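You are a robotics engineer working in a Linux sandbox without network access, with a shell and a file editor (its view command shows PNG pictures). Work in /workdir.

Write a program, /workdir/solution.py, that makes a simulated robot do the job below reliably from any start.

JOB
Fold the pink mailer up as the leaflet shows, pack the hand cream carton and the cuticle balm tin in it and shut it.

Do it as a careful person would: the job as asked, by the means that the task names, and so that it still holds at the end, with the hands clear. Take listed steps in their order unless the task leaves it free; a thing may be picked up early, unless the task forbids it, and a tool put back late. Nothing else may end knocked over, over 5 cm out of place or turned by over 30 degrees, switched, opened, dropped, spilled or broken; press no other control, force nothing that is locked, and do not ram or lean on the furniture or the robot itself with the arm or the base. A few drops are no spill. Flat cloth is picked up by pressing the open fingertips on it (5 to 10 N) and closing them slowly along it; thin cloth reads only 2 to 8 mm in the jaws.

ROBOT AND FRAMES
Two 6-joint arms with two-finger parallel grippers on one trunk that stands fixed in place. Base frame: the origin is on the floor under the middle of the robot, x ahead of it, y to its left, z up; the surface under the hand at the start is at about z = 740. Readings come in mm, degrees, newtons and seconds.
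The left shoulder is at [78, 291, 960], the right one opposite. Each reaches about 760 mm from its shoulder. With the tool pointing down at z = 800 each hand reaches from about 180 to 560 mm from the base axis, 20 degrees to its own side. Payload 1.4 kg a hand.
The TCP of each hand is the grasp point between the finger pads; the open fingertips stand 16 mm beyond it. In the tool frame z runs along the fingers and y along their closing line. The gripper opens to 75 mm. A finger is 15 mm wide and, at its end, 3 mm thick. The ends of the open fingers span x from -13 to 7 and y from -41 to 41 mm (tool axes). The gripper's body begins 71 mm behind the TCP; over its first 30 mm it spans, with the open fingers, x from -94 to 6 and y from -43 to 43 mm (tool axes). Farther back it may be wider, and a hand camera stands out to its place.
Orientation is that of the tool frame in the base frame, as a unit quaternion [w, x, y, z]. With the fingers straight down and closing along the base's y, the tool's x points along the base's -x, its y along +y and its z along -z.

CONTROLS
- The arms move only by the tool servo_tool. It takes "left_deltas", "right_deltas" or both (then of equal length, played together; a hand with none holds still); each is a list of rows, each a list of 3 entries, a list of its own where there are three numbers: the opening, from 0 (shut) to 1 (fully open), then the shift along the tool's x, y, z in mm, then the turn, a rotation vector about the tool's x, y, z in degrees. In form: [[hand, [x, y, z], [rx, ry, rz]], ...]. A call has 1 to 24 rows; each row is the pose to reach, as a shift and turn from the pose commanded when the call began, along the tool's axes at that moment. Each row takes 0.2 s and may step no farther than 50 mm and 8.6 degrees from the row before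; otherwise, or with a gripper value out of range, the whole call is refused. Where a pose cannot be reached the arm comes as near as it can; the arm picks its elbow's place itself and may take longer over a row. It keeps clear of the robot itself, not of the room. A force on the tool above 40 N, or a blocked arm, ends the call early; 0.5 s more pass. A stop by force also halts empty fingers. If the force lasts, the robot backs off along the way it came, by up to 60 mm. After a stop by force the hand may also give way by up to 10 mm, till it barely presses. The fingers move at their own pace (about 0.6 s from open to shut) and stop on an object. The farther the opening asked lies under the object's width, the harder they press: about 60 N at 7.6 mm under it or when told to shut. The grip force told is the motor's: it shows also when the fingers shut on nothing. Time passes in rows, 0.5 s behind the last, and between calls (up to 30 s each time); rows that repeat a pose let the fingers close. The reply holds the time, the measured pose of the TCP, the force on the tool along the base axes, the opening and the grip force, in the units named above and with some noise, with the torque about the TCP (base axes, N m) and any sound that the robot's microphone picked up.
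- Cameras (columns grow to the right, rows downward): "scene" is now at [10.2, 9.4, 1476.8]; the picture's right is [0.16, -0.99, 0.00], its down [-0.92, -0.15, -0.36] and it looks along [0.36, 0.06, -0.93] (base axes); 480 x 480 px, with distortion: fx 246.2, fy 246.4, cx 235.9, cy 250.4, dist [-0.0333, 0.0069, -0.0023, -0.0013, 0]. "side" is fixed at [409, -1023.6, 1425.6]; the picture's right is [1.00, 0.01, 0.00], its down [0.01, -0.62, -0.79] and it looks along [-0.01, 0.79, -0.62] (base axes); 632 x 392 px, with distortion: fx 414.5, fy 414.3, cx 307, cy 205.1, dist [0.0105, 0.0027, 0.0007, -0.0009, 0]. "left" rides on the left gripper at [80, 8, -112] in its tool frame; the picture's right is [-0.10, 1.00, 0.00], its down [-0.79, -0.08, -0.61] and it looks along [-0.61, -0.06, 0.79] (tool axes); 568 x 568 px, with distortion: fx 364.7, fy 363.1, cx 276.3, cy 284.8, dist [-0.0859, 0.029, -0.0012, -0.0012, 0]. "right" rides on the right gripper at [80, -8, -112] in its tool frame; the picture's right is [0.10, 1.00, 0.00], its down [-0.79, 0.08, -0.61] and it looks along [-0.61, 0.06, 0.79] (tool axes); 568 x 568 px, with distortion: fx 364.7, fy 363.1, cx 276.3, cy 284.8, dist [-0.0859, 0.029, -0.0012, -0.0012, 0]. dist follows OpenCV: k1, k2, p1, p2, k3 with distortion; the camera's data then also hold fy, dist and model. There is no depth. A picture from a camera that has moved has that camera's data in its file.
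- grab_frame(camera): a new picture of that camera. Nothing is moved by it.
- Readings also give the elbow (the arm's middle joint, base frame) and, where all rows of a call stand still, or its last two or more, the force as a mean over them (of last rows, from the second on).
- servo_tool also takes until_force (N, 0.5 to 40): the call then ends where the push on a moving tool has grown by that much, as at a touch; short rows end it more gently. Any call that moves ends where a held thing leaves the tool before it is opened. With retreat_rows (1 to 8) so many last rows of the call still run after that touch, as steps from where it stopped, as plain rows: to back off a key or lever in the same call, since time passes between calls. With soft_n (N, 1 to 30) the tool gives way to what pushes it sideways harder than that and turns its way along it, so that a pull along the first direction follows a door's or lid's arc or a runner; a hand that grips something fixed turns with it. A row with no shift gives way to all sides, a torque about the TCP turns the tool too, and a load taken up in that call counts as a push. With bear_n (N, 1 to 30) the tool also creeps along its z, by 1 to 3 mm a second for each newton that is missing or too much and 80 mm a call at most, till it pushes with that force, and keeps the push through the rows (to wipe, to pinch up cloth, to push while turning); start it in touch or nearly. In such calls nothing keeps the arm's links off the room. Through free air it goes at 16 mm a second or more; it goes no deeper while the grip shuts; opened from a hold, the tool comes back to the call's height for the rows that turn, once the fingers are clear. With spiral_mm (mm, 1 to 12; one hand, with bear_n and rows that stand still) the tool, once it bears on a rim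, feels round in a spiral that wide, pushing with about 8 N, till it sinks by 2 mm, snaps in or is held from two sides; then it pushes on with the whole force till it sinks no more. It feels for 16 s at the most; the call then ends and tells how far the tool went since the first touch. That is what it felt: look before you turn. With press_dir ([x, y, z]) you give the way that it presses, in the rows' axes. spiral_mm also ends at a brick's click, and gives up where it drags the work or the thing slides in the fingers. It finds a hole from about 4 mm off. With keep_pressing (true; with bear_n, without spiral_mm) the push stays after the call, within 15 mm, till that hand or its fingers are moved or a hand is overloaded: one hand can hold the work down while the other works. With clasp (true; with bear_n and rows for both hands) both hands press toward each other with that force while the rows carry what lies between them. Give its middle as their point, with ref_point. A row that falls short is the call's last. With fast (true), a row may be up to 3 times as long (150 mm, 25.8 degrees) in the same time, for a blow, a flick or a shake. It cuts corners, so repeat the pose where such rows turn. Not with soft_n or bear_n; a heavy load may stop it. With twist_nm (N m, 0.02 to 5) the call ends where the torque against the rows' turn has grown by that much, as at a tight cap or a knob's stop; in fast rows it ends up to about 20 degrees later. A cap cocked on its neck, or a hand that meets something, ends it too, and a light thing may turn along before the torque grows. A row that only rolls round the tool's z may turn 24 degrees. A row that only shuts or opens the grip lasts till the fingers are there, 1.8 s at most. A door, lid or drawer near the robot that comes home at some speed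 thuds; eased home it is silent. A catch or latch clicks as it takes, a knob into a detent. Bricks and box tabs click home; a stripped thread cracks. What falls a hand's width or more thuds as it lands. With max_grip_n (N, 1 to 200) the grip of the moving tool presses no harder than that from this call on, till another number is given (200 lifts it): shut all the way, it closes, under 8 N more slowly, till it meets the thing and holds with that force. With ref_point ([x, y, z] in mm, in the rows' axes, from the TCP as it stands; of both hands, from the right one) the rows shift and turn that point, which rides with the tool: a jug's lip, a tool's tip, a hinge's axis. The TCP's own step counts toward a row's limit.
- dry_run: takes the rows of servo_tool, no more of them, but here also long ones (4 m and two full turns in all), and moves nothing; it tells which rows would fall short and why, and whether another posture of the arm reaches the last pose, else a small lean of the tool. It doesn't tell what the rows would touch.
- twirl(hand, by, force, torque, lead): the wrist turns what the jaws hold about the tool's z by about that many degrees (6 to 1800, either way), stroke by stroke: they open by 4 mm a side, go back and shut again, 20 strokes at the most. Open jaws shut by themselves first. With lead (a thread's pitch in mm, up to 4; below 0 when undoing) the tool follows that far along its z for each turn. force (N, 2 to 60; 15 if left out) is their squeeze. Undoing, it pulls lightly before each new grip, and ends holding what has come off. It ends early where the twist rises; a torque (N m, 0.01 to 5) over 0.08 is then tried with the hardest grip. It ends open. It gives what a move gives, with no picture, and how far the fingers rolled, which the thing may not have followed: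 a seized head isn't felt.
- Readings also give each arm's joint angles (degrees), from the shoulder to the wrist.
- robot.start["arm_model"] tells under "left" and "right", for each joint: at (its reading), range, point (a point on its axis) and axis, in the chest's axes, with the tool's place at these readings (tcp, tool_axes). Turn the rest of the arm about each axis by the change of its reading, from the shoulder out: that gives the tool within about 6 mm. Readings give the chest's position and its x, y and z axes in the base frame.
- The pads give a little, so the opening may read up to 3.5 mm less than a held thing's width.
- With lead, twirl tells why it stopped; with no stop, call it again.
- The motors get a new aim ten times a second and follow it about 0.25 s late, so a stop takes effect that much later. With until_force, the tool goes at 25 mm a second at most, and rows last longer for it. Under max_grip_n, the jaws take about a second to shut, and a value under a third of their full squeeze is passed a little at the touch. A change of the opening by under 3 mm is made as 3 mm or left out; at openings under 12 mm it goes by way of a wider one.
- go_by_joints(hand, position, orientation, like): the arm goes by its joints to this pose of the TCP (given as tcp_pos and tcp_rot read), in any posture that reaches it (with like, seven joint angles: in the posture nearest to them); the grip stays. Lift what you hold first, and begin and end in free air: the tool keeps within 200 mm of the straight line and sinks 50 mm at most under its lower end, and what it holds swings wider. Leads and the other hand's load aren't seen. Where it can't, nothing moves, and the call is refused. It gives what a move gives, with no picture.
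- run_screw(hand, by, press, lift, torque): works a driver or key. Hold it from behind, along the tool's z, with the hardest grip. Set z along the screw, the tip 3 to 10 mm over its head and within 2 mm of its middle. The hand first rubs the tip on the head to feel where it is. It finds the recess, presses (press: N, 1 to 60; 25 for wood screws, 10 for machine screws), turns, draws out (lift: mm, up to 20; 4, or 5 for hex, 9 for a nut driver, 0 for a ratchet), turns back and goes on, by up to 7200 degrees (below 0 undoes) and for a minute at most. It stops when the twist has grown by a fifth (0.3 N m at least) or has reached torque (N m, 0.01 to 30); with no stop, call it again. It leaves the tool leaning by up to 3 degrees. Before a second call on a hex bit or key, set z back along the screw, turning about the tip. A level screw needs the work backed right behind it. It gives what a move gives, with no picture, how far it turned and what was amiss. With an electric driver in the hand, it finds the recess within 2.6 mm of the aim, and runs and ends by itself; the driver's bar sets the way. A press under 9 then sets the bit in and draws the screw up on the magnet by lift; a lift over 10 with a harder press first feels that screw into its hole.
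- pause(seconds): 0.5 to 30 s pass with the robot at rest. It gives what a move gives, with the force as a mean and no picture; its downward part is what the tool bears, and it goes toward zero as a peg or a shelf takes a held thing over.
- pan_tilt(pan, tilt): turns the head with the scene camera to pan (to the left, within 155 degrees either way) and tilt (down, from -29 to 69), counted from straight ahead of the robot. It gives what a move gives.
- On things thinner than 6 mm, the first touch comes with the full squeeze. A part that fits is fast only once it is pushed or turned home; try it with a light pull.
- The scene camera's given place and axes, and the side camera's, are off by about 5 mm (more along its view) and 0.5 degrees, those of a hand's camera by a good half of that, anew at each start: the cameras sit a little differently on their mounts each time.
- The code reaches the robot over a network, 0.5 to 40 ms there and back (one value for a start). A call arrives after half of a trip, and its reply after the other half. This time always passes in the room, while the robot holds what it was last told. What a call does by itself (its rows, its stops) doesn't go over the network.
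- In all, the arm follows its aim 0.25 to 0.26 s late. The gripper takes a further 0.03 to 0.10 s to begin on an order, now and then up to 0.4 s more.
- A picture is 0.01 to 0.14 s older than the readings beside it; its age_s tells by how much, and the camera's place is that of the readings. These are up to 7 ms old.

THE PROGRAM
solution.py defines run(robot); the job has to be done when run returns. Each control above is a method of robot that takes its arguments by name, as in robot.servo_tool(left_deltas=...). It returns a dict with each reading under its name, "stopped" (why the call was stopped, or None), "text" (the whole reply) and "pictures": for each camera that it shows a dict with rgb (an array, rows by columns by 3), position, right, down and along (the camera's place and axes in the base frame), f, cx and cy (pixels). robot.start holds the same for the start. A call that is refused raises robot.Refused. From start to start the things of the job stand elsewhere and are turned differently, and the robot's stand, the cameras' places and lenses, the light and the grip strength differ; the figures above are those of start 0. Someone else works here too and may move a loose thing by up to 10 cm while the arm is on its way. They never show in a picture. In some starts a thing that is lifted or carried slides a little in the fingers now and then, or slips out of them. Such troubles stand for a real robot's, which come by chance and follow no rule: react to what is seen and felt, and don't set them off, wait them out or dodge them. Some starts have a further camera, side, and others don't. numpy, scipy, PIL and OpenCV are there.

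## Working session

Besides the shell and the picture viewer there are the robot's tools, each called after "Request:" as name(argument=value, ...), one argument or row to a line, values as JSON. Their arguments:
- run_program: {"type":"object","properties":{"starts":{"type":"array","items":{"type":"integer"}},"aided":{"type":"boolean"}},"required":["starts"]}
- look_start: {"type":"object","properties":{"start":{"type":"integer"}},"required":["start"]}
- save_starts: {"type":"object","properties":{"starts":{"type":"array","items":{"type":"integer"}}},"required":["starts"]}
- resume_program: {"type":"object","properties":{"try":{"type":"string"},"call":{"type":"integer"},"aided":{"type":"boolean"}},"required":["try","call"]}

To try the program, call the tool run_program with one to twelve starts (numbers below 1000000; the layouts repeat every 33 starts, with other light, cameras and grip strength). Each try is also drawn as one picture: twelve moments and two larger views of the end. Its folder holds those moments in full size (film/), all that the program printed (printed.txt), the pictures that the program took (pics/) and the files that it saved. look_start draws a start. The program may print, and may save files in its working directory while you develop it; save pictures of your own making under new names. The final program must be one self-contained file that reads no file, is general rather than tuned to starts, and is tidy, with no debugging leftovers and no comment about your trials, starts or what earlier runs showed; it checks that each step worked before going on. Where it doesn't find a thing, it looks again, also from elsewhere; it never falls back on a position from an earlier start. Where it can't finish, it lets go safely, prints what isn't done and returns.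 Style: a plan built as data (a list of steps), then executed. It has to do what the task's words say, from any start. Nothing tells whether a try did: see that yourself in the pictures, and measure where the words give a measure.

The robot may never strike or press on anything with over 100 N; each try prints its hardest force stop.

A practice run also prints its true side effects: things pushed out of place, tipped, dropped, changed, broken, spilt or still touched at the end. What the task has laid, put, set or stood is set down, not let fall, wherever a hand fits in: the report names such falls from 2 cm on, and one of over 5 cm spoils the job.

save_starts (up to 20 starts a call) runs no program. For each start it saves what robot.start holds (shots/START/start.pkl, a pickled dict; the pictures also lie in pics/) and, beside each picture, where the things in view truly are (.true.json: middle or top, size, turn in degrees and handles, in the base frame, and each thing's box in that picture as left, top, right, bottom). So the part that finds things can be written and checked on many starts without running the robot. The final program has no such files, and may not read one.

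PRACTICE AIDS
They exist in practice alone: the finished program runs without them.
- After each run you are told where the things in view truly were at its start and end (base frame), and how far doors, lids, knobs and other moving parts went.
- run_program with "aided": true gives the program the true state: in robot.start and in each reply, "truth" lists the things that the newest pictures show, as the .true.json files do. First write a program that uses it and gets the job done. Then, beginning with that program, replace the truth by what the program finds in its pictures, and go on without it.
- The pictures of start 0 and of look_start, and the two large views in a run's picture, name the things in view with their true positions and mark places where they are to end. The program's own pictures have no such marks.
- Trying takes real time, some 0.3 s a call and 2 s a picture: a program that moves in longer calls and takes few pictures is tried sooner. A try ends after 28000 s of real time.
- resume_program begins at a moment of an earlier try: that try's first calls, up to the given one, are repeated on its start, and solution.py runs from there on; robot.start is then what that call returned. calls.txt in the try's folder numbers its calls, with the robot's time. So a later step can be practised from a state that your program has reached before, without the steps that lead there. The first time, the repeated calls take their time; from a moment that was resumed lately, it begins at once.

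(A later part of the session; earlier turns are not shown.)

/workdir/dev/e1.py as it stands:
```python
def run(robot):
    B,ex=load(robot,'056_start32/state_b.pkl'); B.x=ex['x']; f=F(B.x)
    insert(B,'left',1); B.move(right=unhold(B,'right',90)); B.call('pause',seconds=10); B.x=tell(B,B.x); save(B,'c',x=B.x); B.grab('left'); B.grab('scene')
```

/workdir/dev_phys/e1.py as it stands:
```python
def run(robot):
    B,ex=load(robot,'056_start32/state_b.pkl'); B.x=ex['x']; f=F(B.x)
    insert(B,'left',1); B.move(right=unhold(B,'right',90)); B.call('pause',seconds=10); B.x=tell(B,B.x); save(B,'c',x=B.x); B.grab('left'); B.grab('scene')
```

```bash
cd /workdir && sed -n 690,740p runs/087_start51/calls.txt | cut -c1-420; ls runs/087_start51 runs/087_start51/pics | tail -40; cat src/z_dev.py
```

```text
690 1262.2 s grab_frame
691 1262.2 s grab_frame
692 1263.0 s go_by_joints
693 1263.8 s go_by_joints
694 1270.0 s servo_tool
695 1275.7 s servo_tool
696 1278.7 s servo_tool
697 1281.5 s servo_tool
698 1286.1 s servo_tool
699 1286.1 s grab_frame
700 1286.1 s grab_frame
701 1286.2 s grab_frame
702 1287.0 s go_by_joints
703 1287.7 s go_by_joints
704 1293.2 s servo_tool
705 1298.4 s servo_tool
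706 1301.4 s servo_tool
707 1303.7 s servo_tool
708 1308.3 s servo_tool
709 1308.3 s grab_frame
710 1308.4 s grab_frame
711 1308.4 s grab_frame
712 1309.2 s go_by_joints
713 1310.0 s go_by_joints
714 1315.5 s servo_tool
715 1320.9 s servo_tool
716 1324.5 s servo_tool
717 1325.6 s servo_tool
718 1328.0 s servo_tool
719 1333.4 s servo_tool
720 1334.1 s servo_tool
721 1334.1 s grab_frame
722 1334.2 s grab_frame
723 1334.2 s grab_frame
724 1335.0 s go_by_joints
725 1335.8 s go_by_joints
726 1338.0 s servo_tool
727 1338.0 s grab_frame
728 1338.0 s grab_frame
729 1338.1 s grab_frame
730 1338.8 s go_by_joints
731 1339.6 s go_by_joints
732 1341.3 s servo_tool
733 1341.3 s grab_frame
734 1341.4 s grab_frame
735 1341.4 s grab_frame
736 1342.2 s go_by_joints
737 1342.9 s go_by_joints
738 1344.7 s servo_tool
739 1344.7 s grab_frame
740 1344.7 s grab_frame
755_right.json
755_right.png
756_scene.json
756_scene.png
766_left.json
766_left.png
767_right.json
767_right.png
768_scene.json
768_scene.png
772_left.json
772_left.png
773_right.json
773_right.png
774_scene.json
774_scene.png
778_left.json
778_left.png
779_right.json
779_right.png
780_scene.json
780_scene.png
784_left.json
784_left.png
785_right.json
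785_right.png
786_scene.json
786_scene.png
790_left.json
790_left.png
791_right.json
791_right.png
792_scene.json
792_scene.png
796_left.json
796_left.png
797_right.json
797_right.png
798_scene.json
798_scene.png
# ---- dev hooks
import pickle,os,time,traceback,sys,glob,gzip
np.set_printoptions(precision=1,suppress=True,linewidth=200)
class D: calls=0; T={}; fresh={}; off=None; out=None; top=None; depth=0; subst=True; stop=None; skip=None
def log(*a):
    D.out=D.out or open('log.txt','w'); print(D.calls,*a,file=D.out,flush=True)
_call=Bot.call
def call(self,control,**kw):
    before={h:read_pose(self.readings,h) for h in HANDS}
    try: r=_call(self,control,**kw)
    except Trouble as e: log('  !! REFUSED',e); raise
    finally: D.calls+=1
    for h in HANDS:
        if h+'_deltas' in kw and (self.push[h].any() or r['stopped']) and length(self.sent[h][0]-before[h][0])>45:
            now=read_pose(self.readings,h); print(D.calls,h,'B' if 'blocked' in (r['stopped'] or '') else 'S' if r['stopped'] else '-','rows',len(kw[h+'_deltas']),'cmd %.0f'%length(kw[h+'_deltas'][-1][1]),'moved %.0f'%length(now[0]-before[h][0]),'lag %.0f %.0f'%(length(self.sent[h][0]-now[0]),angle_between(self.sent[h][1],now[1])),'F %.0f'%length(r[h+'_wrist_force']),self.sent_q[h]-self.joints(h),file=open('push.txt','a'))
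    if control=='go_by_joints' and length(read_pose(self.readings,kw['hand'])[0]-kw['position'])>3: log('  !! rebase moved',kw['hand'],read_pose(self.readings,kw['hand'])[0]-kw['position'])
    for t in r.get('truth',[]) if control=='grab_frame' else []: D.T[t['name']]=t; D.fresh[t['name']]=D.calls
    odd=[l for l in r['text'].split('\n') if l and not l.startswith(('t:','left_','right_','chest','head','left joints','right joints','stops so','picture','left camera','right camera'))]
    if control!='grab_frame' and (odd or r['stopped']): log('  !!',[o[:170] for o in odd],*['%s:%d'%(f.name,f.lineno-globals()[f.name].__code__.co_firstlineno) for f in traceback.extract_stack() if f.name in globals() and callable(globals()[f.name]) and f.name not in('send','call','attempt','achieve','run')][-1:],'F',*[round(length(r[h+'_wrist_force'])) for h in HANDS])
    return r
Bot.call=call
def zipped(p):
    p=dict(p); p['rgb']=cv2.imencode('.png',p['rgb'])[1]; return p
_vinit=View.__init__
def vinit(self,picture,place,slack): _vinit(self,picture,place,slack); self.picture=picture
View.__init__=vinit
def keep(tag,views,**extra):
    pickle.dump(dict(views=[(zipped(v.picture),v.place,v.slack) for v in views],T=dict(D.T),fresh=dict(D.fresh),calls=D.calls,off=D.off,**extra),open(f'k{D.calls:04d}_{tag}.pkl','wb'))
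def true_name(n):
    w=n.split(); return 'pink mailer '+({'front':'front wall','back':'back wall','lid':'lid','tuck':'tuck flap'}.get(n) or w[0]+' '+{'outer':'outer wall','top':'wall top','inner':'inner wall','wing':'lid wing'}.get(w[1],' '.join(w[1:])))
def to_cal(t):
    p=np.array([*t['centre'][:2],t['yaw']],float)
    if D.off is None: return p
    a,b=D.off; return np.r_[b[:2]+turn(UP,b[2]-a[2])[:2,:2]@(p[:2]-a[:2]),p[2]+b[2]-a[2]]
def true_state(like,age=4):
    if 'pink mailer' not in D.T: return None
    x=np.r_[to_cal(D.T['pink mailer']),[D.T[true_name(n)]['now'] if D.fresh.get(true_name(n),-99)>=D.calls-age else np.nan for n in CREASES]]
    x[2]=like[2]+wrap(x[2]-like[2]); return x
SHORT=[''.join(w[0] for w in n.split()).upper() if ' ' in n else n for n in CREASES]
def show(x,t=None):
    if t is None: return f'{x[:3]} '+' '.join(f'{n}={a:.0f}' for n,a in zip(SHORT,x[3:]) if a>2.5)
    return f'{t[:3]} err{x[:3]-t[:3]} '+' '.join(f'{n}={b:.0f}'+(f'({a-b:+.0f})' if abs(a-b)>2.5 else '') if b==b else f'{n}~{a:.0f}' for n,a,b in zip(SHORT,x[3:],t[3:]) if a>2.5 or b>2.5)
_calibrate=Job.calibrate
def calibrate(self):
    _calibrate(self)
    if 'pink mailer' in D.T: D.off=(to_cal(D.T['pink mailer']),self.state[:3].copy()); D.off[0][2]=D.off[1][2]+wrap(D.off[0][2]-D.off[1][2]); log('offset',D.off[1]-D.off[0])
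    log('blank',self.state[:3],'edge',self.bench.edge,'lead',self.lead,things(self))
def things(job): return ' '.join(f"{t.name[-6:]} {job.things.get(t.name)}"+(f" true {to_cal(D.T[t.name])}" if t.name in D.T else '') for t in (CARTON,TIN))
PLAN[0]=PLAN[0]._replace(action=calibrate)
_interpret=Job.interpret
def interpret(self,views,*a):
    prior,moved,c=self.state.copy(),set(self.moved),time.process_time(); t=true_state(prior); keep('look',views,fixed=set(self.fixed),seen=self.seen.copy(),prior=prior,moved=moved,true=t,things=dict(self.things))
    try: _interpret(self,views,*a); bad=None
    except Trouble as e: bad=e
    log(f'  look {time.process_time()-c:.1f}s',bad or '',show(self.state,t))
    if t is not None and D.subst:
        e=np.nan_to_num(self.state-t)
        for h in HANDS: e[SLOT[h+' inner']]+=e[SLOT[h+' top']]; e[SLOT[h+' top']]=0
        e=np.abs(e); wrong=e>np.r_[9,9,3,np.full(len(CREASES),12)]
        if bad or wrong.any(): log('  SUBST',[n for n,w in zip(['x','y','yaw']+SHORT,wrong) if w]); self.state=np.where(np.isnan(t),self.state,t); self.moved=set(); self.seen=self.state.copy()
    elif bad: raise bad
    elif t is not None and np.abs(np.nan_to_num(self.state-t)[:2]).max()>6: log('  POSE WRONG')
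Job.interpret=interpret
_refine=Job.refine
def refine(self,hand,*a):
    prior=self.state.copy(); got=[]; view=self.view; self.view=lambda c:got.append(view(c)) or got[-1]
    try: return _refine(self,hand,*a)
    finally: del self.view; t=true_state(prior,1); keep('refine',got,prior=prior,true=t); log('  refine',hand,self.state[:3]-prior[:3],'' if t is None else f'err {self.state[:3]-t[:3]}')
Job.refine=refine
_search=search_thing
def search_thing(view,bench,thing,pose,*a):
    p,s=_search(view,bench,thing,pose,*a); log('  thing',thing.name[-6:],p,f'{s:.2f}','err %s'%(p-to_cal(D.T[thing.name])) if thing.name in D.T else '')
    if view.focal[0]>300: keep('thing',[view],name=thing.name,pose=pose,args=a)
    return p,s
def dump(job):
    b=job.bot; return dict(job={k:v for k,v in vars(job).items() if k not in('bot','bench')},bench=job.bench and vars(job.bench),bot={k:v for k,v in vars(b).items() if k not in('robot','arm','readings')},
        readings={k:v for k,v in b.readings.items() if k not in('pictures','truth')},arm={h:vars(a) for h,a in b.arm.items()},D={k:getattr(D,k) for k in('calls','T','fresh','off','top')})
def undump(job,s,robot):
    vars(job).update(seen=s['job']['state'].copy(),lid_home=False,fixed=set()); vars(job).update(s['job']); job.packed=set(getattr(job,'packed',())); job.bench=Bench.__new__(Bench); vars(job.bench).update(s['bench']); job.bot=b=Bot.__new__(Bot); vars(b).update(s['bot']); b.robot=robot; b.readings=s['readings']; b.arm={}
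    for h in HANDS: b.arm[h]=Arm.__new__(Arm); vars(b.arm[h]).update(s['arm'][h])
    for k,v in s['D'].items(): setattr(D,k,v)
def tag(r): return f"{r['t']:.1f}_{r['left_tcp_pos'][0]:.1f}_{r['right_tcp_pos'][1]:.1f}"
_init=Job.__init__
def init(self,robot):
    if robot.start['t']==0: return _init(self,robot)
    me=np.float64(tag(robot.start).split('_')); f=min(sorted(glob.glob('/workdir/runs/*/s0*.gz'))[::-1],key=lambda f:length(np.float64(os.path.basename(f)[:-3].split('_')[1:])-me)); log(me); undump(self,pickle.load(gzip.open(f)),robot); D.skip=D.top; log('resumed',f); self.bot.readings.update(robot.start); self.bot.restart(); resumed(self)
def resumed(job): pass
Job.__init__=init
class Halt(BaseException): pass
_achieve=achieve
def achieve(job,step):
    if D.skip and D.skip!=step.name: return
    D.skip=None
    if not D.depth:
        D.top=step.name
        if D.stop and step.name.startswith(D.stop): save(job); raise Halt
    D.depth+=1
    try: _achieve(job,step)
    finally: D.depth-=1
def save(job):
    if job.bench: pickle.dump(dump(job),gzip.open(f's{D.calls:04d}_{tag(job.bot.readings)}.gz','wb',1))
_attempt=attempt
def attempt(job,step):
    save(job); log('STEP',step.name,f"t={job.bot.readings['t']:.0f}")
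    try: _attempt(job,step)
    except Trouble: raise
    except Exception: log(traceback.format_exc()); raise
_print=print
def print(*a,**k):
    if 'file' not in k: log('PRINT',*a)
    _print(*a,**k)
_run=run
def run(robot):
    try: _run(robot); log('END')
    except Halt: log('HALT')
    except Exception: log(traceback.format_exc()); raise
D.trace=0; D.job=None; D.cams=()
def loc(p): return frame_at(D.tx).local(p)
def trace(bot,r,hands,note=''):
    for c in D.cams: r=bot.call('grab_frame',camera=c)
    for t in r.get('truth',[]): D.T[t['name']]=t; D.fresh[t['name']]=D.calls
    x=true_state(D.job.state,len(D.cams)); D.tx=x
    log('   >',note,x[:3],' '.join(f'{n}={a:.0f}' for n,a in zip(SHORT,x[3:]) if abs(a)>2.5),'|',*[f"{h[0]}{loc(bot.tip(h)[0]).round()} d{(bot.tip(h)[0]-bot.arm[h].pose(bot.sent_q[h])[0]-bot.arm[h].pose(bot.sent_q[h])[1]@TIP-(bot.tip(h)[0]-read_pose(bot.readings,h)[0]-read_pose(bot.readings,h)[1]@TIP))@D.job.box.axes} w{bot.opening(h):.0f}".replace('. ',' ').replace('.]',']') for h in hands])
_send=Bot.send
def send(self,rows,*a,**o):
    if not D.trace or not rows: return _send(self,rows,*a,**o)
    for k in range(0,max(map(len,rows.values())),D.trace):
        try: _send(self,{h:r[k:k+D.trace] for h,r in rows.items()},*a,**o)
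        finally: trace(self,self.readings,[h for h in HANDS if self.tip(h)[0][2]<TABLE+190])
Bot.send=send
D.traced={}
_attempt2=attempt
def attempt(job,step):
    D.job=job; D.trace=next((v for k,v in D.traced.items() if step.name.startswith(k)),0); _attempt2(job,step)
```

```bash
cd /workdir && sed -n 645,692p runs/087_start51/calls.txt | tr '\n' ';'; echo; tail -3 runs/087_start51/calls.txt; ls runs/087_start51 runs/087_start51/film; ls runs/087_start51/pics | grep png | awk -F_ '$1>690 && $1<760' | tr '\n' ' '; cat e1.py e2.py lg.sh trl.sh
```

```text
645 1172.0 s servo_tool;646 1172.0 s grab_frame;647 1172.1 s grab_frame;648 1172.1 s grab_frame;649 1172.9 s go_by_joints;650 1173.7 s go_by_joints;651 1178.4 s servo_tool;652 1178.4 s grab_frame;653 1180.1 s servo_tool;654 1180.9 s servo_tool;655 1181.6 s servo_tool;656 1182.4 s servo_tool;657 1183.1 s servo_tool;658 1185.1 s servo_tool;659 1189.7 s servo_tool;660 1192.7 s servo_tool;661 1199.2 s pause;662 1204.0 s servo_tool;663 1206.0 s servo_tool;664 1209.2 s servo_tool;665 1209.2 s grab_frame;666 1209.2 s grab_frame;667 1209.3 s grab_frame;668 1210.1 s go_by_joints;669 1210.8 s go_by_joints;670 1217.6 s servo_tool;671 1217.6 s grab_frame;672 1219.3 s servo_tool;673 1220.1 s servo_tool;674 1222.0 s servo_tool;675 1225.0 s servo_tool;676 1225.8 s servo_tool;677 1226.5 s servo_tool;678 1227.2 s servo_tool;679 1228.0 s servo_tool;680 1229.1 s servo_tool;681 1234.6 s servo_tool;682 1239.5 s servo_tool;683 1241.1 s servo_tool;684 1249.6 s pause;685 1251.4 s servo_tool;686 1253.3 s servo_tool;687 1258.8 s pause;688 1262.1 s servo_tool;689 1262.2 s grab_frame;690 1262.2 s grab_frame;691 1262.2 s grab_frame;692 1263.0 s go_by_joints;
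754 1352.3 s go_by_joints
755 1353.0 s go_by_joints
756 1357.9 s servo_tool
runs/087_start51:
calls.txt
film
film.png
pics
printed.txt
solution.py

runs/087_start51/film:
00_0s.png
01_101s.png
02_206s.png
03_324s.png
04_476s.png
05_645s.png
06_838s.png
07_990s.png
08_1172s.png
09_1286s.png
10_1341s.png
11_1358s.png
691_left.png 692_right.png 693_scene.png 697_right.png 710_left.png 711_right.png 712_scene.png 716_right.png 734_left.png 735_right.png 736_scene.png 744_left.png 745_right.png 746_scene.png 754_left.png 755_right.png 756_scene.png D.subst=False
D.subst=False; D.stop='lay the blank'
#!/bin/bash
# lg.sh RUN[_startS] [from-pattern] [to-pattern] : compact logs
for d in $(ls -d runs/$1 runs/$1_start* 2>/dev/null); do echo "== $d"; python3 - $d/log.txt "${2:-STEP}" "${3:-XXXX}" <<'P'
import sys,re
on=False; out=''; last={}
def brief(m):
    n,v,e=m.group(1),int(m.group(3)),m.group(4)
    if n in last and abs(last[n]-v)<4 and (not e or abs(int(e[1:-1]))<6): return ''
    last[n]=v; return m.group(0)
for l in open(sys.argv[1]):
    l=l.rstrip(); on=on or re.search(sys.argv[2],l)
    if not on: continue
    if re.search(sys.argv[3],l): break
    if 'refine' in l:
        m=re.search(r'err \[(.*)\]',l)
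        if m and max(abs(float(x)) for x in m.group(1).split())<3.5: continue
    if '  thing ' in l:
        m=re.search(r'thing (.*) \[.*\] (\S+) err \[(.*)\]',l)
        if m: e=[float(x) for x in m.group(3).split()]; l=f'{m.group(1)[-3:]}{m.group(2)}/{(e[0]**2+e[1]**2)**.5:.0f}'
    if '  !! ' in l: l=re.sub(r'\(the readings are.*|; the commanded pose.*|approached as far as the arm can: |the force on the tool passed its limit at |stopped in ','',l)
    if 'PRINT' in l:
        if 'stopped in row' in l: continue
        l=l[:130]
    if 'STEP' in l: out+='\n'+re.sub(r'\b(the|STEP|and) | t=\d+','',l)+':'
    elif ' look ' in l:
        l=re.sub(r' (\w+)([=~])(-?\d+)(\([-+]\d+\))?',brief,l); m=re.search(r' err\[(.*?)\]',l)
        if m and max(abs(float(x)) for x in m.group(1).split())<2.5: l=l.replace(m.group(0),'')
        l=re.sub(r'\[([^\]]*)\]',lambda m:'['+' '.join(f'{float(x):.0f}' for x in m.group(1).split())+']',l)
        out+=re.sub(r'\s+',' ',re.sub(r'^\d+\s+look \S+s',' ',l))
    else: out+=('\n' if '>' in l else ' ')+re.sub(r'\s+',' ',l)[:220].replace('[ ','[')
print(out)
P
done
./tr.sh $1 's/(LFE|LBE|LO|LT|LI|RFE|RBE|RO|RT|RI|front|back)[=~][0-9]+(\([-+0-9]+\))? ?//g; s/ r\[[^]]*\] d\[[^]]*\] w[78]$//'
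```

```bash
cd /workdir && python3 - <<'P'
import cv2,numpy as np
d='runs/087_start51/pics/'
ims=[cv2.resize(cv2.imread(d+n+'.png'),(420,420)) for n in ['710_left','711_right','716_right','734_left','735_right','744_left']]
cv2.imwrite('v.png',np.vstack([np.hstack(ims[:3]),np.hstack(ims[3:])]))
P
```

```text
(no output)
```

View /workdir/v.png

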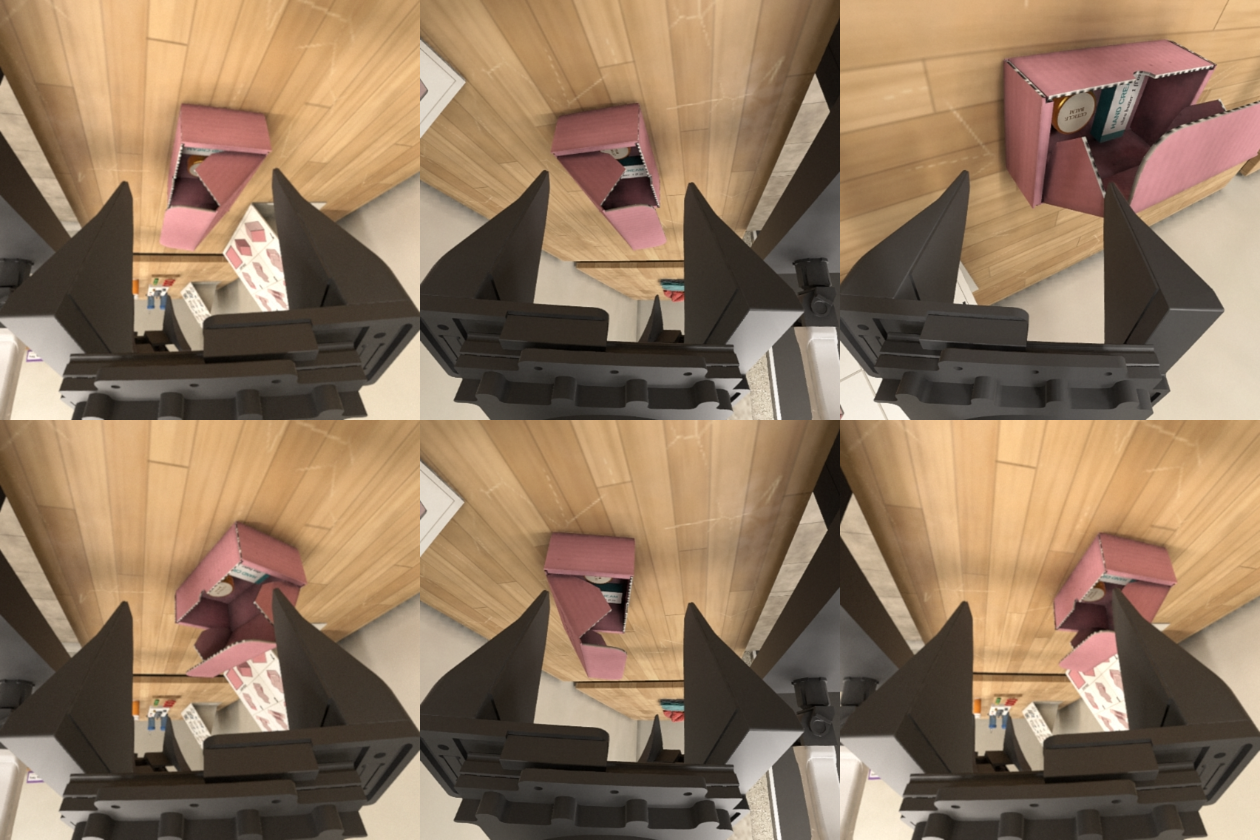

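```bash
cd /workdir && ./mk.sh e1.py && cat mk.sh && cat t7.py t3.py lib.py
```

```text
#!/bin/bash
# mk.sh [experiment.py]  -> solution.py (no argument: the final program)
cd /workdir; if [ -z "$1" ]; then cat src/[a-y]_*.py > solution.py; else cat src/[a-z]_*.py "$@" > solution.py; fi; python3 -c "import ast;ast.parse(open('solution.py').read())"
# regression of interpret over kept looks
__name__='m'; exec(open('t6.py').read())
import multiprocessing as mp; __name__='__main__'
def one(f):
    k=kept(f)
    if k.get('true') is None: return
    j=job_of(k); got=[]; fit=j.fitted
    j.fitted=lambda *a,**kw:got.append(fit(*a,**kw)) or got[-1]; c=time.process_time()
    try: j.interpret(k['views']); bad=''
    except Trouble: bad='BAD'
    b=next((g for g in got if g.state is j.state),max(got,key=lambda g:g.matched)); e=np.nan_to_num(b.state-k['true']); e[2]=wrap(e[2])
    for h in HANDS: e[SLOT[h+' inner']]+=e[SLOT[h+' top']]; e[SLOT[h+' top']]=0
    wrong=np.abs(e)>np.r_[6,6,2,np.full(16,9)]
    return f[5:],b.share,bad,[(n,round(x)) for n,x,w in zip(['x','y','yaw']+CREASES,e,wrong) if w],time.process_time()-c
fs=sorted(f for p in sys.argv[1:] for f in glob.glob(f'runs/{p}*/k*_look.pkl')); cv2.setNumThreads(1)
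R=[r for r in mp.Pool(2).map(one,fs) if r]
print(len(R),'share pct',np.percentile([r[1] for r in R if not r[2] and not r[3]],[0,2,10,50,90])*100,'time',np.mean([r[4] for r in R]))
for r in R:
    if r[2] or r[3] or r[1]<.65: print(r[0],'%.2f'%r[1],r[2],r[3])
exec(open('lib.py').read())
def tocal(k,t):
    p=np.array([*t['centre'][:2],t['yaw']],float); a,b=k['off']; return np.r_[b[:2]+turn(UP,b[2]-a[2])[:2,:2]@(p[:2]-a[:2]),p[2]+b[2]-a[2]]
def draw(im,v,thing,pose,floor,col):
    f=frame_at(pose)
    for z in (floor,floor+thing.height): cv2.polylines(im,[np.int32(v.project(np.array([f.point(*c,z) for c in thing.outline]))*16)],True,col,1,cv2.LINE_AA,4)
class B: room=staticmethod(lambda p:np.ones(p.shape[:2]))
if __name__=='__main__':
  ims=[]
  for f in sorted(glob.glob(f'runs/{sys.argv[1]}/k*thing.pkl')):
    k=kept(f); v=k['views'][0]; thing=CARTON if 'carton' in k['name'] else TIN; p,s=search_thing(v,B,thing,k['pose'],*k['args']); fl=k['args'][1] if len(k['args'])>1 else 0
    im=v.picture['rgb'].copy(); t=tocal(k,k['T'][k['name']]); draw(im,v,thing,p,fl,(255,0,0)); draw(im,v,thing,t,fl,(0,0,255)); c=np.int32(np.clip(v.project(frame_at(t).origin),150,418))
    ev=np.dstack([v.pale,getattr(v,thing.mark),v.lit*.3])*255
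    ims+=[a[c[1]-150:c[1]+150,c[0]-150:c[0]+150] for a in (im,ev)]; print(f[-20:],p,t,s,v.place[0])
  sheet(ims,4)
import glob,json,pickle,time,sys,os
from PIL import Image,ImageDraw
for _f in sorted(glob.glob('/workdir/src/[a-y]_*.py')): exec(compile(open(_f).read(),_f,'exec'))
np.set_printoptions(precision=1,suppress=True,linewidth=170)
def truth(s):
    T={}
    for f in glob.glob(f'/workdir/shots/{s}/pics/*.true.json'):
        for t in json.load(open(f))['things']: T[t['name']]=t
    return T
def start(s): return pickle.load(open(f'/workdir/shots/{s}/start.pkl','rb'))
def true_pose(s): m=truth(s)['pink mailer']; return np.array([*m['centre'][:2],m['yaw']])
def sheet(ims,cols,path='v.png'):
    ims=[Image.fromarray(np.uint8(np.clip(i,0,255))) if isinstance(i,np.ndarray) else i for i in ims]; w=max(i.width for i in ims); h=max(i.height for i in ims)
    S=Image.new('RGB',(w*cols,h*((len(ims)+cols-1)//cols)))
    for k,i in enumerate(ims): S.paste(i,(k%cols*w,k//cols*h))
    S.save(path)
def kept(path):
    k=pickle.load(open(path,'rb')); V=[]
    for p,place,slack in k['views']: p=dict(p); p['rgb']=cv2.imdecode(p['rgb'],1); v=View(p,place,slack); v.picture=p; V.append(v)
    k['views']=V; return k
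```

Request:
run_program(
  starts=[51,30,31],
  aided=true,
)

```text
start 51: the program ran to its end; ended at 328 s after 227 calls; force stops 0; side effects: none; picture: runs/088_start51/film.png
truly, at the start (base frame, mm): pink mailer middle [431.0, 67.0, 741.0], turned -81.0 degrees; hand cream carton middle [528.0, 360.0, 750.0], turned -150.0 degrees; pink mailer inside top [435.0, 68.0, 743.0], turned -81.0 degrees; cuticle balm tin middle [314.0, -233.0, 749.0], turned -30.0 degrees; pink mailer right front ear middle [364.0, -60.0, 741.0], turned to -0.0 degrees (shut 90.0, open 0.0); pink mailer front wall middle [345.0, 53.0, 741.0], turned to 0.0 degrees (shut 90.0, open 0.0); pink mailer right outer wall middle [451.0, -56.0, 741.0], turned to -0.0 degrees (shut 90.0, open 0.0); pink mailer right wall top middle [456.0, -91.0, 741.0], turned to 0.0 degrees (shut 90.0, open 0.0); pink mailer right inner wall middle [462.0, -125.0, 741.0], turned to 0.0 degrees (shut 90.0, open 0.0); pink mailer left front ear middle [328.0, 167.0, 741.0], turned to -0.0 degrees (shut 90.0, open 0.0); pink mailer right back ear middle [535.0, -33.0, 741.0], turned to 0.0 degrees (shut 90.0, open 0.0); pink mailer left inner wall middle [401.0, 259.0, 741.0], turned to 0.0 degrees (shut 90.0, open 0.0); pink mailer back wall middle [518.0, 81.0, 741.0], turned to -0.0 degrees (shut 90.0, open 0.0); pink mailer left outer wall middle [412.0, 190.0, 741.0], turned to -0.0 degrees (shut 90.0, open 0.0); pink mailer left wall top middle [406.0, 225.0, 741.0], turned to 0.0 degrees (shut 90.0, open 0.0)
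truly, at the end (base frame, mm): pink mailer middle [369.0, -70.0, 741.0], turned -7.0 degrees; hand cream carton middle [360.0, 415.0, 750.0], turned -159.0 degrees; pink mailer inside top [370.0, -66.0, 743.0], turned -7.0 degrees; cuticle balm tin middle [373.0, -404.0, 749.0], turned -109.0 degrees; pink mailer tuck flap middle [401.0, 185.0, 742.0], turned to -0.0 degrees (shut 90.0, open 0.0); pink mailer front wall middle [358.0, -157.0, 742.0], turned to 0.1 degrees (shut 90.0, open 0.0)
truly, parts that move: pink mailer right front ear turns from 90 (shut) to 0 (open) degrees: -0 at the start, -0.1 to 0.1 on the way, 0.1 at the end; pink mailer front wall turns from 90 (shut) to 0 (open) degrees: 0 at the start, 0 to 0.1 on the way, 0.1 at the end; pink mailer right outer wall turns from 90 (shut) to 0 (open) degrees: -0 at the start, -0 to 0.1 on the way, 0.1 at the end; pink mailer right wall top turns from 90 (shut) to 0 (open) degrees: 0 at the start, -0.3 to 0 on the way, -0.2 at the end; pink mailer right inner wall turns from 90 (shut) to 0 (open) degrees: 0 at the start, 0 to 0.3 on the way, 0.2 at the end; pink mailer left front ear turns from 90 (shut) to 0 (open) degrees: -0 at the start, -0 to 0.1 on the way, 0.1 at the end; pink mailer right back ear turns from 90 (shut) to 0 (open) degrees: 0 at the start, 0 to 0.2 on the way, 0.2 at the end; pink mailer left inner wall turns from 90 (shut) to 0 (open) degrees: 0 at the start, 0 to 0.1 on the way, 0.1 at the end
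Stopped: could not lay the blank sideways. Not done: lay the blank sideways; lift the front wall; lift the tuck flap; raise the back wall; fold the front and the back wall up; turn the box to face the robot; lift the left side; lift the right side; fold the left ears in; fold the right ears in; set the walls upright; raise the left side; raise the right side; roll the left side in; roll the right side in; pack the hand cream carton; pack the cuticle balm tin; fold the left wing; fold the right wing; fold the tuck flap; bend the lid forwards; shut the lid.

start 30: the program ran to its end; ended at 1225 s after 673 calls; force stops 1, the hardest at 40 N; side effects: none; picture: runs/088_start30/film.png
truly, at the start (base frame, mm): pink mailer middle [485.0, -23.0, 741.0], turned 136.0 degrees; hand cream carton middle [438.0, 234.0, 750.0], turned 102.0 degrees; pink mailer inside top [483.0, -26.0, 743.0], turned 136.0 degrees; cuticle balm tin middle [370.0, -339.0, 749.0], turned -117.0 degrees; pink mailer tuck flap middle [306.0, -208.0, 741.0], turned to -0.0 degrees (shut 90.0, open 0.0); pink mailer lid middle [364.0, -149.0, 741.0], turned to -0.0 degrees (shut 90.0, open 0.0); pink mailer right lid wing middle [288.0, -76.0, 741.0], turned to 0.0 degrees (shut 90.0, open 0.0); pink mailer left lid wing middle [439.0, -222.0, 741.0], turned to 0.0 degrees (shut 90.0, open 0.0); pink mailer back wall middle [424.0, -87.0, 741.0], turned to -0.0 degrees (shut 90.0, open 0.0); pink mailer right back ear middle [342.0, -6.0, 741.0], turned to 0.0 degrees (shut 90.0, open 0.0); pink mailer left back ear middle [508.0, -166.0, 741.0], turned to 0.0 degrees (shut 90.0, open 0.0); pink mailer right outer wall middle [395.0, 63.0, 741.0], turned to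 -0.0 degrees (shut 90.0, open 0.0); pink mailer right wall top middle [370.0, 88.0, 741.0], turned to 0.0 degrees (shut 90.0, open 0.0); pink mailer right inner wall middle [346.0, 112.0, 741.0], turned to 0.0 degrees (shut 90.0, open 0.0); pink mailer left outer wall middle [575.0, -110.0, 741.0], turned to -0.0 degrees (shut 90.0, open 0.0); pink mailer left wall top middle [600.0, -135.0, 741.0], turned to 0.0 degrees (shut 90.0, open 0.0)
truly, at the end (base frame, mm): pink mailer middle [421.0, 4.0, 741.0], turned -90.0 degrees; hand cream carton middle [418.0, 39.0, 753.0], turned 180.0 degrees; pink mailer inside top [425.0, 4.0, 743.0], turned -90.0 degrees
truly, parts that move: pink mailer tuck flap turns from 90 (shut) to 0 (open) degrees: -0 at the start, -0 to 105.5 on the way, 88.1 at the end; pink mailer lid turns from 90 (shut) to 0 (open) degrees: -0 at the start, -5.4 to 91.5 on the way, 91.5 at the end; pink mailer right lid wing turns from 90 (shut) to 0 (open) degrees: 0 at the start, 0 to 163.2 on the way, 96.9 at the end; pink mailer left lid wing turns from 90 (shut) to 0 (open) degrees: 0 at the start, 0 to 160.2 on the way, 95 at the end; pink mailer back wall turns from 90 (shut) to 0 (open) degrees: -0 at the start, -0.1 to 141.6 on the way, 90.9 at the end; pink mailer right back ear turns from 90 (shut) to 0 (open) degrees: 0 at the start, -11.4 to 145 on the way, 89.5 at the end; pink mailer left back ear turns from 90 (shut) to 0 (open) degrees: 0 at the start, -11.4 to 144 on the way, 89.5 at the end; pink mailer right outer wall turns from 90 (shut) to 0 (open) degrees: -0 at the start, -0.2 to 90.5 on the way, 89.6 at the end
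lay the blank sideways: stopped in row 24 (left hand): the force on the tool passed its limit at 40 N (the readings are from after the stop); the commanded pose is now the measured one

start 31: the program ran to its end; ended at 1217 s after 656 calls; force stops 0; side effects: none; picture: runs/088_start31/film.png
truly, at the start (base frame, mm): pink mailer middle [402.0, -100.0, 741.0], turned -87.0 degrees; hand cream carton middle [422.0, 283.0, 750.0], turned -98.0 degrees; pink mailer inside top [406.0, -100.0, 743.0], turned -87.0 degrees; cuticle balm tin middle [566.0, -281.0, 749.0], turned 94.0 degrees; pink mailer right inner wall middle [414.0, -294.0, 741.0], turned to 0.0 degrees (shut 90.0, open 0.0); pink mailer right front ear middle [323.0, -220.0, 741.0], turned to -0.0 degrees (shut 90.0, open 0.0); pink mailer right wall top middle [412.0, -260.0, 741.0], turned to 0.0 degrees (shut 90.0, open 0.0); pink mailer right outer wall middle [410.0, -225.0, 741.0], turned to -0.0 degrees (shut 90.0, open 0.0); pink mailer left inner wall middle [391.0, 94.0, 741.0], turned to 0.0 degrees (shut 90.0, open 0.0)
truly, at the end (base frame, mm): pink mailer middle [428.0, -8.0, 741.0], turned -86.0 degrees; hand cream carton middle [423.0, 28.0, 753.0], turned -176.0 degrees; pink mailer inside top [432.0, -7.0, 743.0], turned -86.0 degrees; cuticle balm tin middle [426.0, -34.0, 752.0], turned 97.0 degrees
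truly, parts that move: pink mailer right inner wall turns from 90 (shut) to 0 (open) degrees: 0 at the start, 0 to 136.7 on the way, 88 at the end; pink mailer right front ear turns from 90 (shut) to 0 (open) degrees: -0 at the start, -4 to 147.6 on the way, 89.5 at the end; pink mailer right wall top turns from 90 (shut) to 0 (open) degrees: 0 at the start, -3.1 to 92.7 on the way, 91.4 at the end; pink mailer right outer wall turns from 90 (shut) to 0 (open) degrees: -0 at the start, -0.2 to 90.5 on the way, 89.6 at the end; pink mailer left inner wall turns from 90 (shut) to 0 (open) degrees: 0 at the start, 0 to 131.6 on the way, 88.9 at the end; pink mailer right back ear turns from 90 (shut) to 0 (open) degrees: 0 at the start, -13.4 to 143.7 on the way, 89.5 at the end; pink mailer left lid wing turns from 90 (shut) to 0 (open) degrees: 0 at the start, 0 to 164.8 on the way, 97.6 at the end; pink mailer left back ear turns from 90 (shut) to 0 (open) degrees: 0 at the start, -13.4 to 146.2 on the way, 89.5 at the end
```

```bash
cd /workdir; ./lg.sh 088_start51; ./lg.sh 088_start30 | cut -c1-250; ./lg.sh 088_start31 | cut -c1-250
```

```text
== runs/088_start51

0 find blank calibrate: ton0.74/9 tin0.62/6 66 offset [-3.7 5.6 0.8] 66 blank [427.3 72.6 279.8] edge 180.0 lead right carton [521 365 28] true [520.5 366.8 -149.2] lm tin [314 -227 0] true [314.3 -228.9 -29.2] [427 73 280]
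72 put hand cream carton aside: ton0.96/1 ton0.96/2 [427 73 280]
98 put cuticle balm tin aside: tin0.86/1 tin0.87/1 [427 73 280]
124 lay blank sideways: [347 -32 316]
135 lay blank sideways: [357 -62 352]
146 lay blank sideways: [359 -63 352]
156 lay blank sideways: [360 -63 352]
166 lay blank sideways: [360 -63 352]
176 lay blank sideways: [366 -65 354]
186 lay blank sideways: [366 -65 354]
196 lay blank sideways: [367 -65 354]
206 lay blank sideways: [367 -65 354]
216 lay blank sideways: [367 -65 354] 226 PRINT Stopped: could not lay the blank sideways. Not done: lay the blank sideways; lift the front wall; lift the tuck flap; ra 227 END
== runs/088_start30

0 find blank calibrate: ton0.80/5 tin0.74/6 65 offset [4.2 0. -0. ] 65 blank [489.2 -23. 136. ] edge 260.0 lead left carton [443 232 102] true [442.4 234. 102. ] lm tin [376 -337 0] true [374. -338.9 -117. ] [489 -23 136]
71 put hand cream carton aside: ton0.96/2 ton0.95/2 [489 -23 136]
99 put cuticle balm tin aside: tin0.87/2 tin0.88/1 [489 -23 136]
129 lay blank sideways: 132 !! ['row 24 (left hand): 40 N  [467 -3 148]
146 lay blank sideways: [430 55 169]
156 lay blank sideways: [407 62 176]
166 lift front wall: [406 61 176] front=21
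180 lift front wall: [406 61 176] front=33
193 lift tuck flap: [406 63 176] tuck=17
209 lift tuck flap: [406 63 176] tuck=33
222 raise back wall: [406 63 176] back=38 tuck=22(+3)
239 fold front back wall up: [406 57 176] front=83 back=82 LI~3
255 turn box to face robot: [414 12 254]
266 turn box to face robot: [419 0 270] RI=-0(+3)
276 lift left side: [419 0 270] back~78 LI=19
292 lift left side: [420 2 270] LI=27
308 lift right side: [420 4 269] RI=17
321 lift right side: [420 1 270] RI=30(+4)
337 fold left ears in: [420 1 270] front~76 back~66 LFE=86 LBE=85
362 fold right ears in: [421 -1 270] RFE=91 RBE=86
385 set walls upright: [421 -1 270] front~84 back~83
402 raise left side: [421 0 270] LO=50 LI=22
424 raise right side: [421 0 269] RO=50 RI=22
448 roll left side in: 461 !! ['row 3 (left hand): the held thing left the tool 466 !! ['heard: click, click'] seat_tabs:7 F 26 0 [422 2 267] front~88 back~87 LFE=90 LBE=90 LO=90 LT=80(+6) LI=99(-5)
474 roll right side in: 485 !! ['row 5 (right hand): the held thing left the tool 492 !! ['heard: click, click'] seat_tabs:7 F 1 25 [423 3 270] LT=80(+6) LI=100(-6) RBE=90 RO=90 RT=92(-6) RI=88(+6)
500 pack hand cream carton: ton0.96/3 ton0.87/1 [423 3 270] LT=80(+6) LI=100(-6) RT=92(-6) RI=88(+6)
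535 pack cuticle balm tin: tin0.88/1 tin0.75/2 [423 3 270] LT=80(+6) LI=100(-6) RT=92(-6) RI=88(+6)
567 fold left wing: [423 4 270] LW=95 LT=80(+6) LI=100(-6) RI=88(+6)
588 fold right wing: [424 2 270] LT=93(-7) LI=86(+8) RW=97 RI=88(+6)
611 fold tuck flap: [424 2 270] tuck=60 LT=93(-7) LI=86(+8) RI=88(+6)
632 bend lid forwards: [424 3 270] back~93 lid~37 LT=93(-7) LI=87(+7) RI=88(+6)
647 shut lid: [425 4 270] lid=92 tuck~90 LT=92(-6) LI=87(+7) 673 END
== runs/088_start31

0 find blank calibrate: ton0.80/3 tin0.64/6 65 offset [-2. 1.5 0.8] 65 blank [400. -98.5 273.8] edge 204.0 lead right carton [419 284 82] true [414.9 284.7 -97.2] lm tin [562 -277 0] true [566.4 -277.3 94.8] [400 -98 274]
71 put hand cream carton aside: ton0.96/2 ton0.96/2 [400 -98 274]
94 put cuticle balm tin aside: tin0.85/1 tin0.86/3 [400 -98 274]
124 lay blank sideways: [394 -62 345]
135 lay blank sideways: [393 -69 358]
145 lift front wall: [392 -69 358] front=12
161 lift front wall: [392 -69 358] front=27
177 lift tuck flap: [391 -70 358] tuck=20
190 lift tuck flap: [390 -70 358] tuck=34
205 raise back wall: [390 -70 358] back=38 tuck=23
220 fold front back wall up: [392 -64 359] front=82 back=83 RI~3
238 turn box to face robot: [412 -10 286]
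249 turn box to face robot: [420 1 271] back~79
259 lift left side: [421 1 271] LI=21
271 lift left side: [421 5 271] LI=28
284 lift right side: [421 4 271] RI=22
297 lift right side: [423 2 271] RI=29
313 fold left ears in: [422 2 272] front~75 back~68 LFE=88 LBE=86
335 fold right ears in: [422 2 272] RFE=87 RBE=85
356 set walls upright: [423 2 272] front~82 back~83
375 raise left side: [423 3 272] LO=50 LI=22
397 raise right side: [423 3 272] RO=50 RI=22
418 roll left side in: 436 !! ['row 2 (left hand): the held thing left the tool 443 !! ['heard: click, click'] seat_tabs:7 F 25 1 [426 -1 271] front~88 back~87 LBE=90 LO=90 LT=92(-6) LI=87(+7)
451 roll right side in: 469 !! ['row 7 (right hand): the held thing left the tool 474 !! ['heard: click, click'] seat_tabs:7 F 1 25 [424 -6 275] LT=92(-6) LI=88(+6) RBE=90 RO=90 RT=92(-6) RI=88(+6)
482 pack hand cream carton: ton0.96/4 ton0.85/2 [424 -6 275] LT=92(-6) LI=88(+6) RT=92(-6) RI=88(+6)
516 pack cuticle balm tin: tin0.86/3 tin0.75/2 [424 -6 275] LT=92(-6) LI=88(+6) RT=92(-6) RI=88(+6)
547 fold left wing: [424 -6 275] LW=98 LT=92(-6) LI=88(+6) RT=92(-6) RI=88(+6)
568 fold right wing: [426 -7 275] LI=88(+6) RW=96 RT=92(-6) RI=88(+6)
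591 fold tuck flap: [425 -6 275] tuck=63 LI=88(+6) RT=92(-6) RI=88(+6)
612 bend lid forwards: [425 -6 275] back~92 lid~38 LI=88(+6) RI=88(+6)
631 shut lid: [425 -6 275] lid~86 tuck~88 RI=88(+6) 656 END
```

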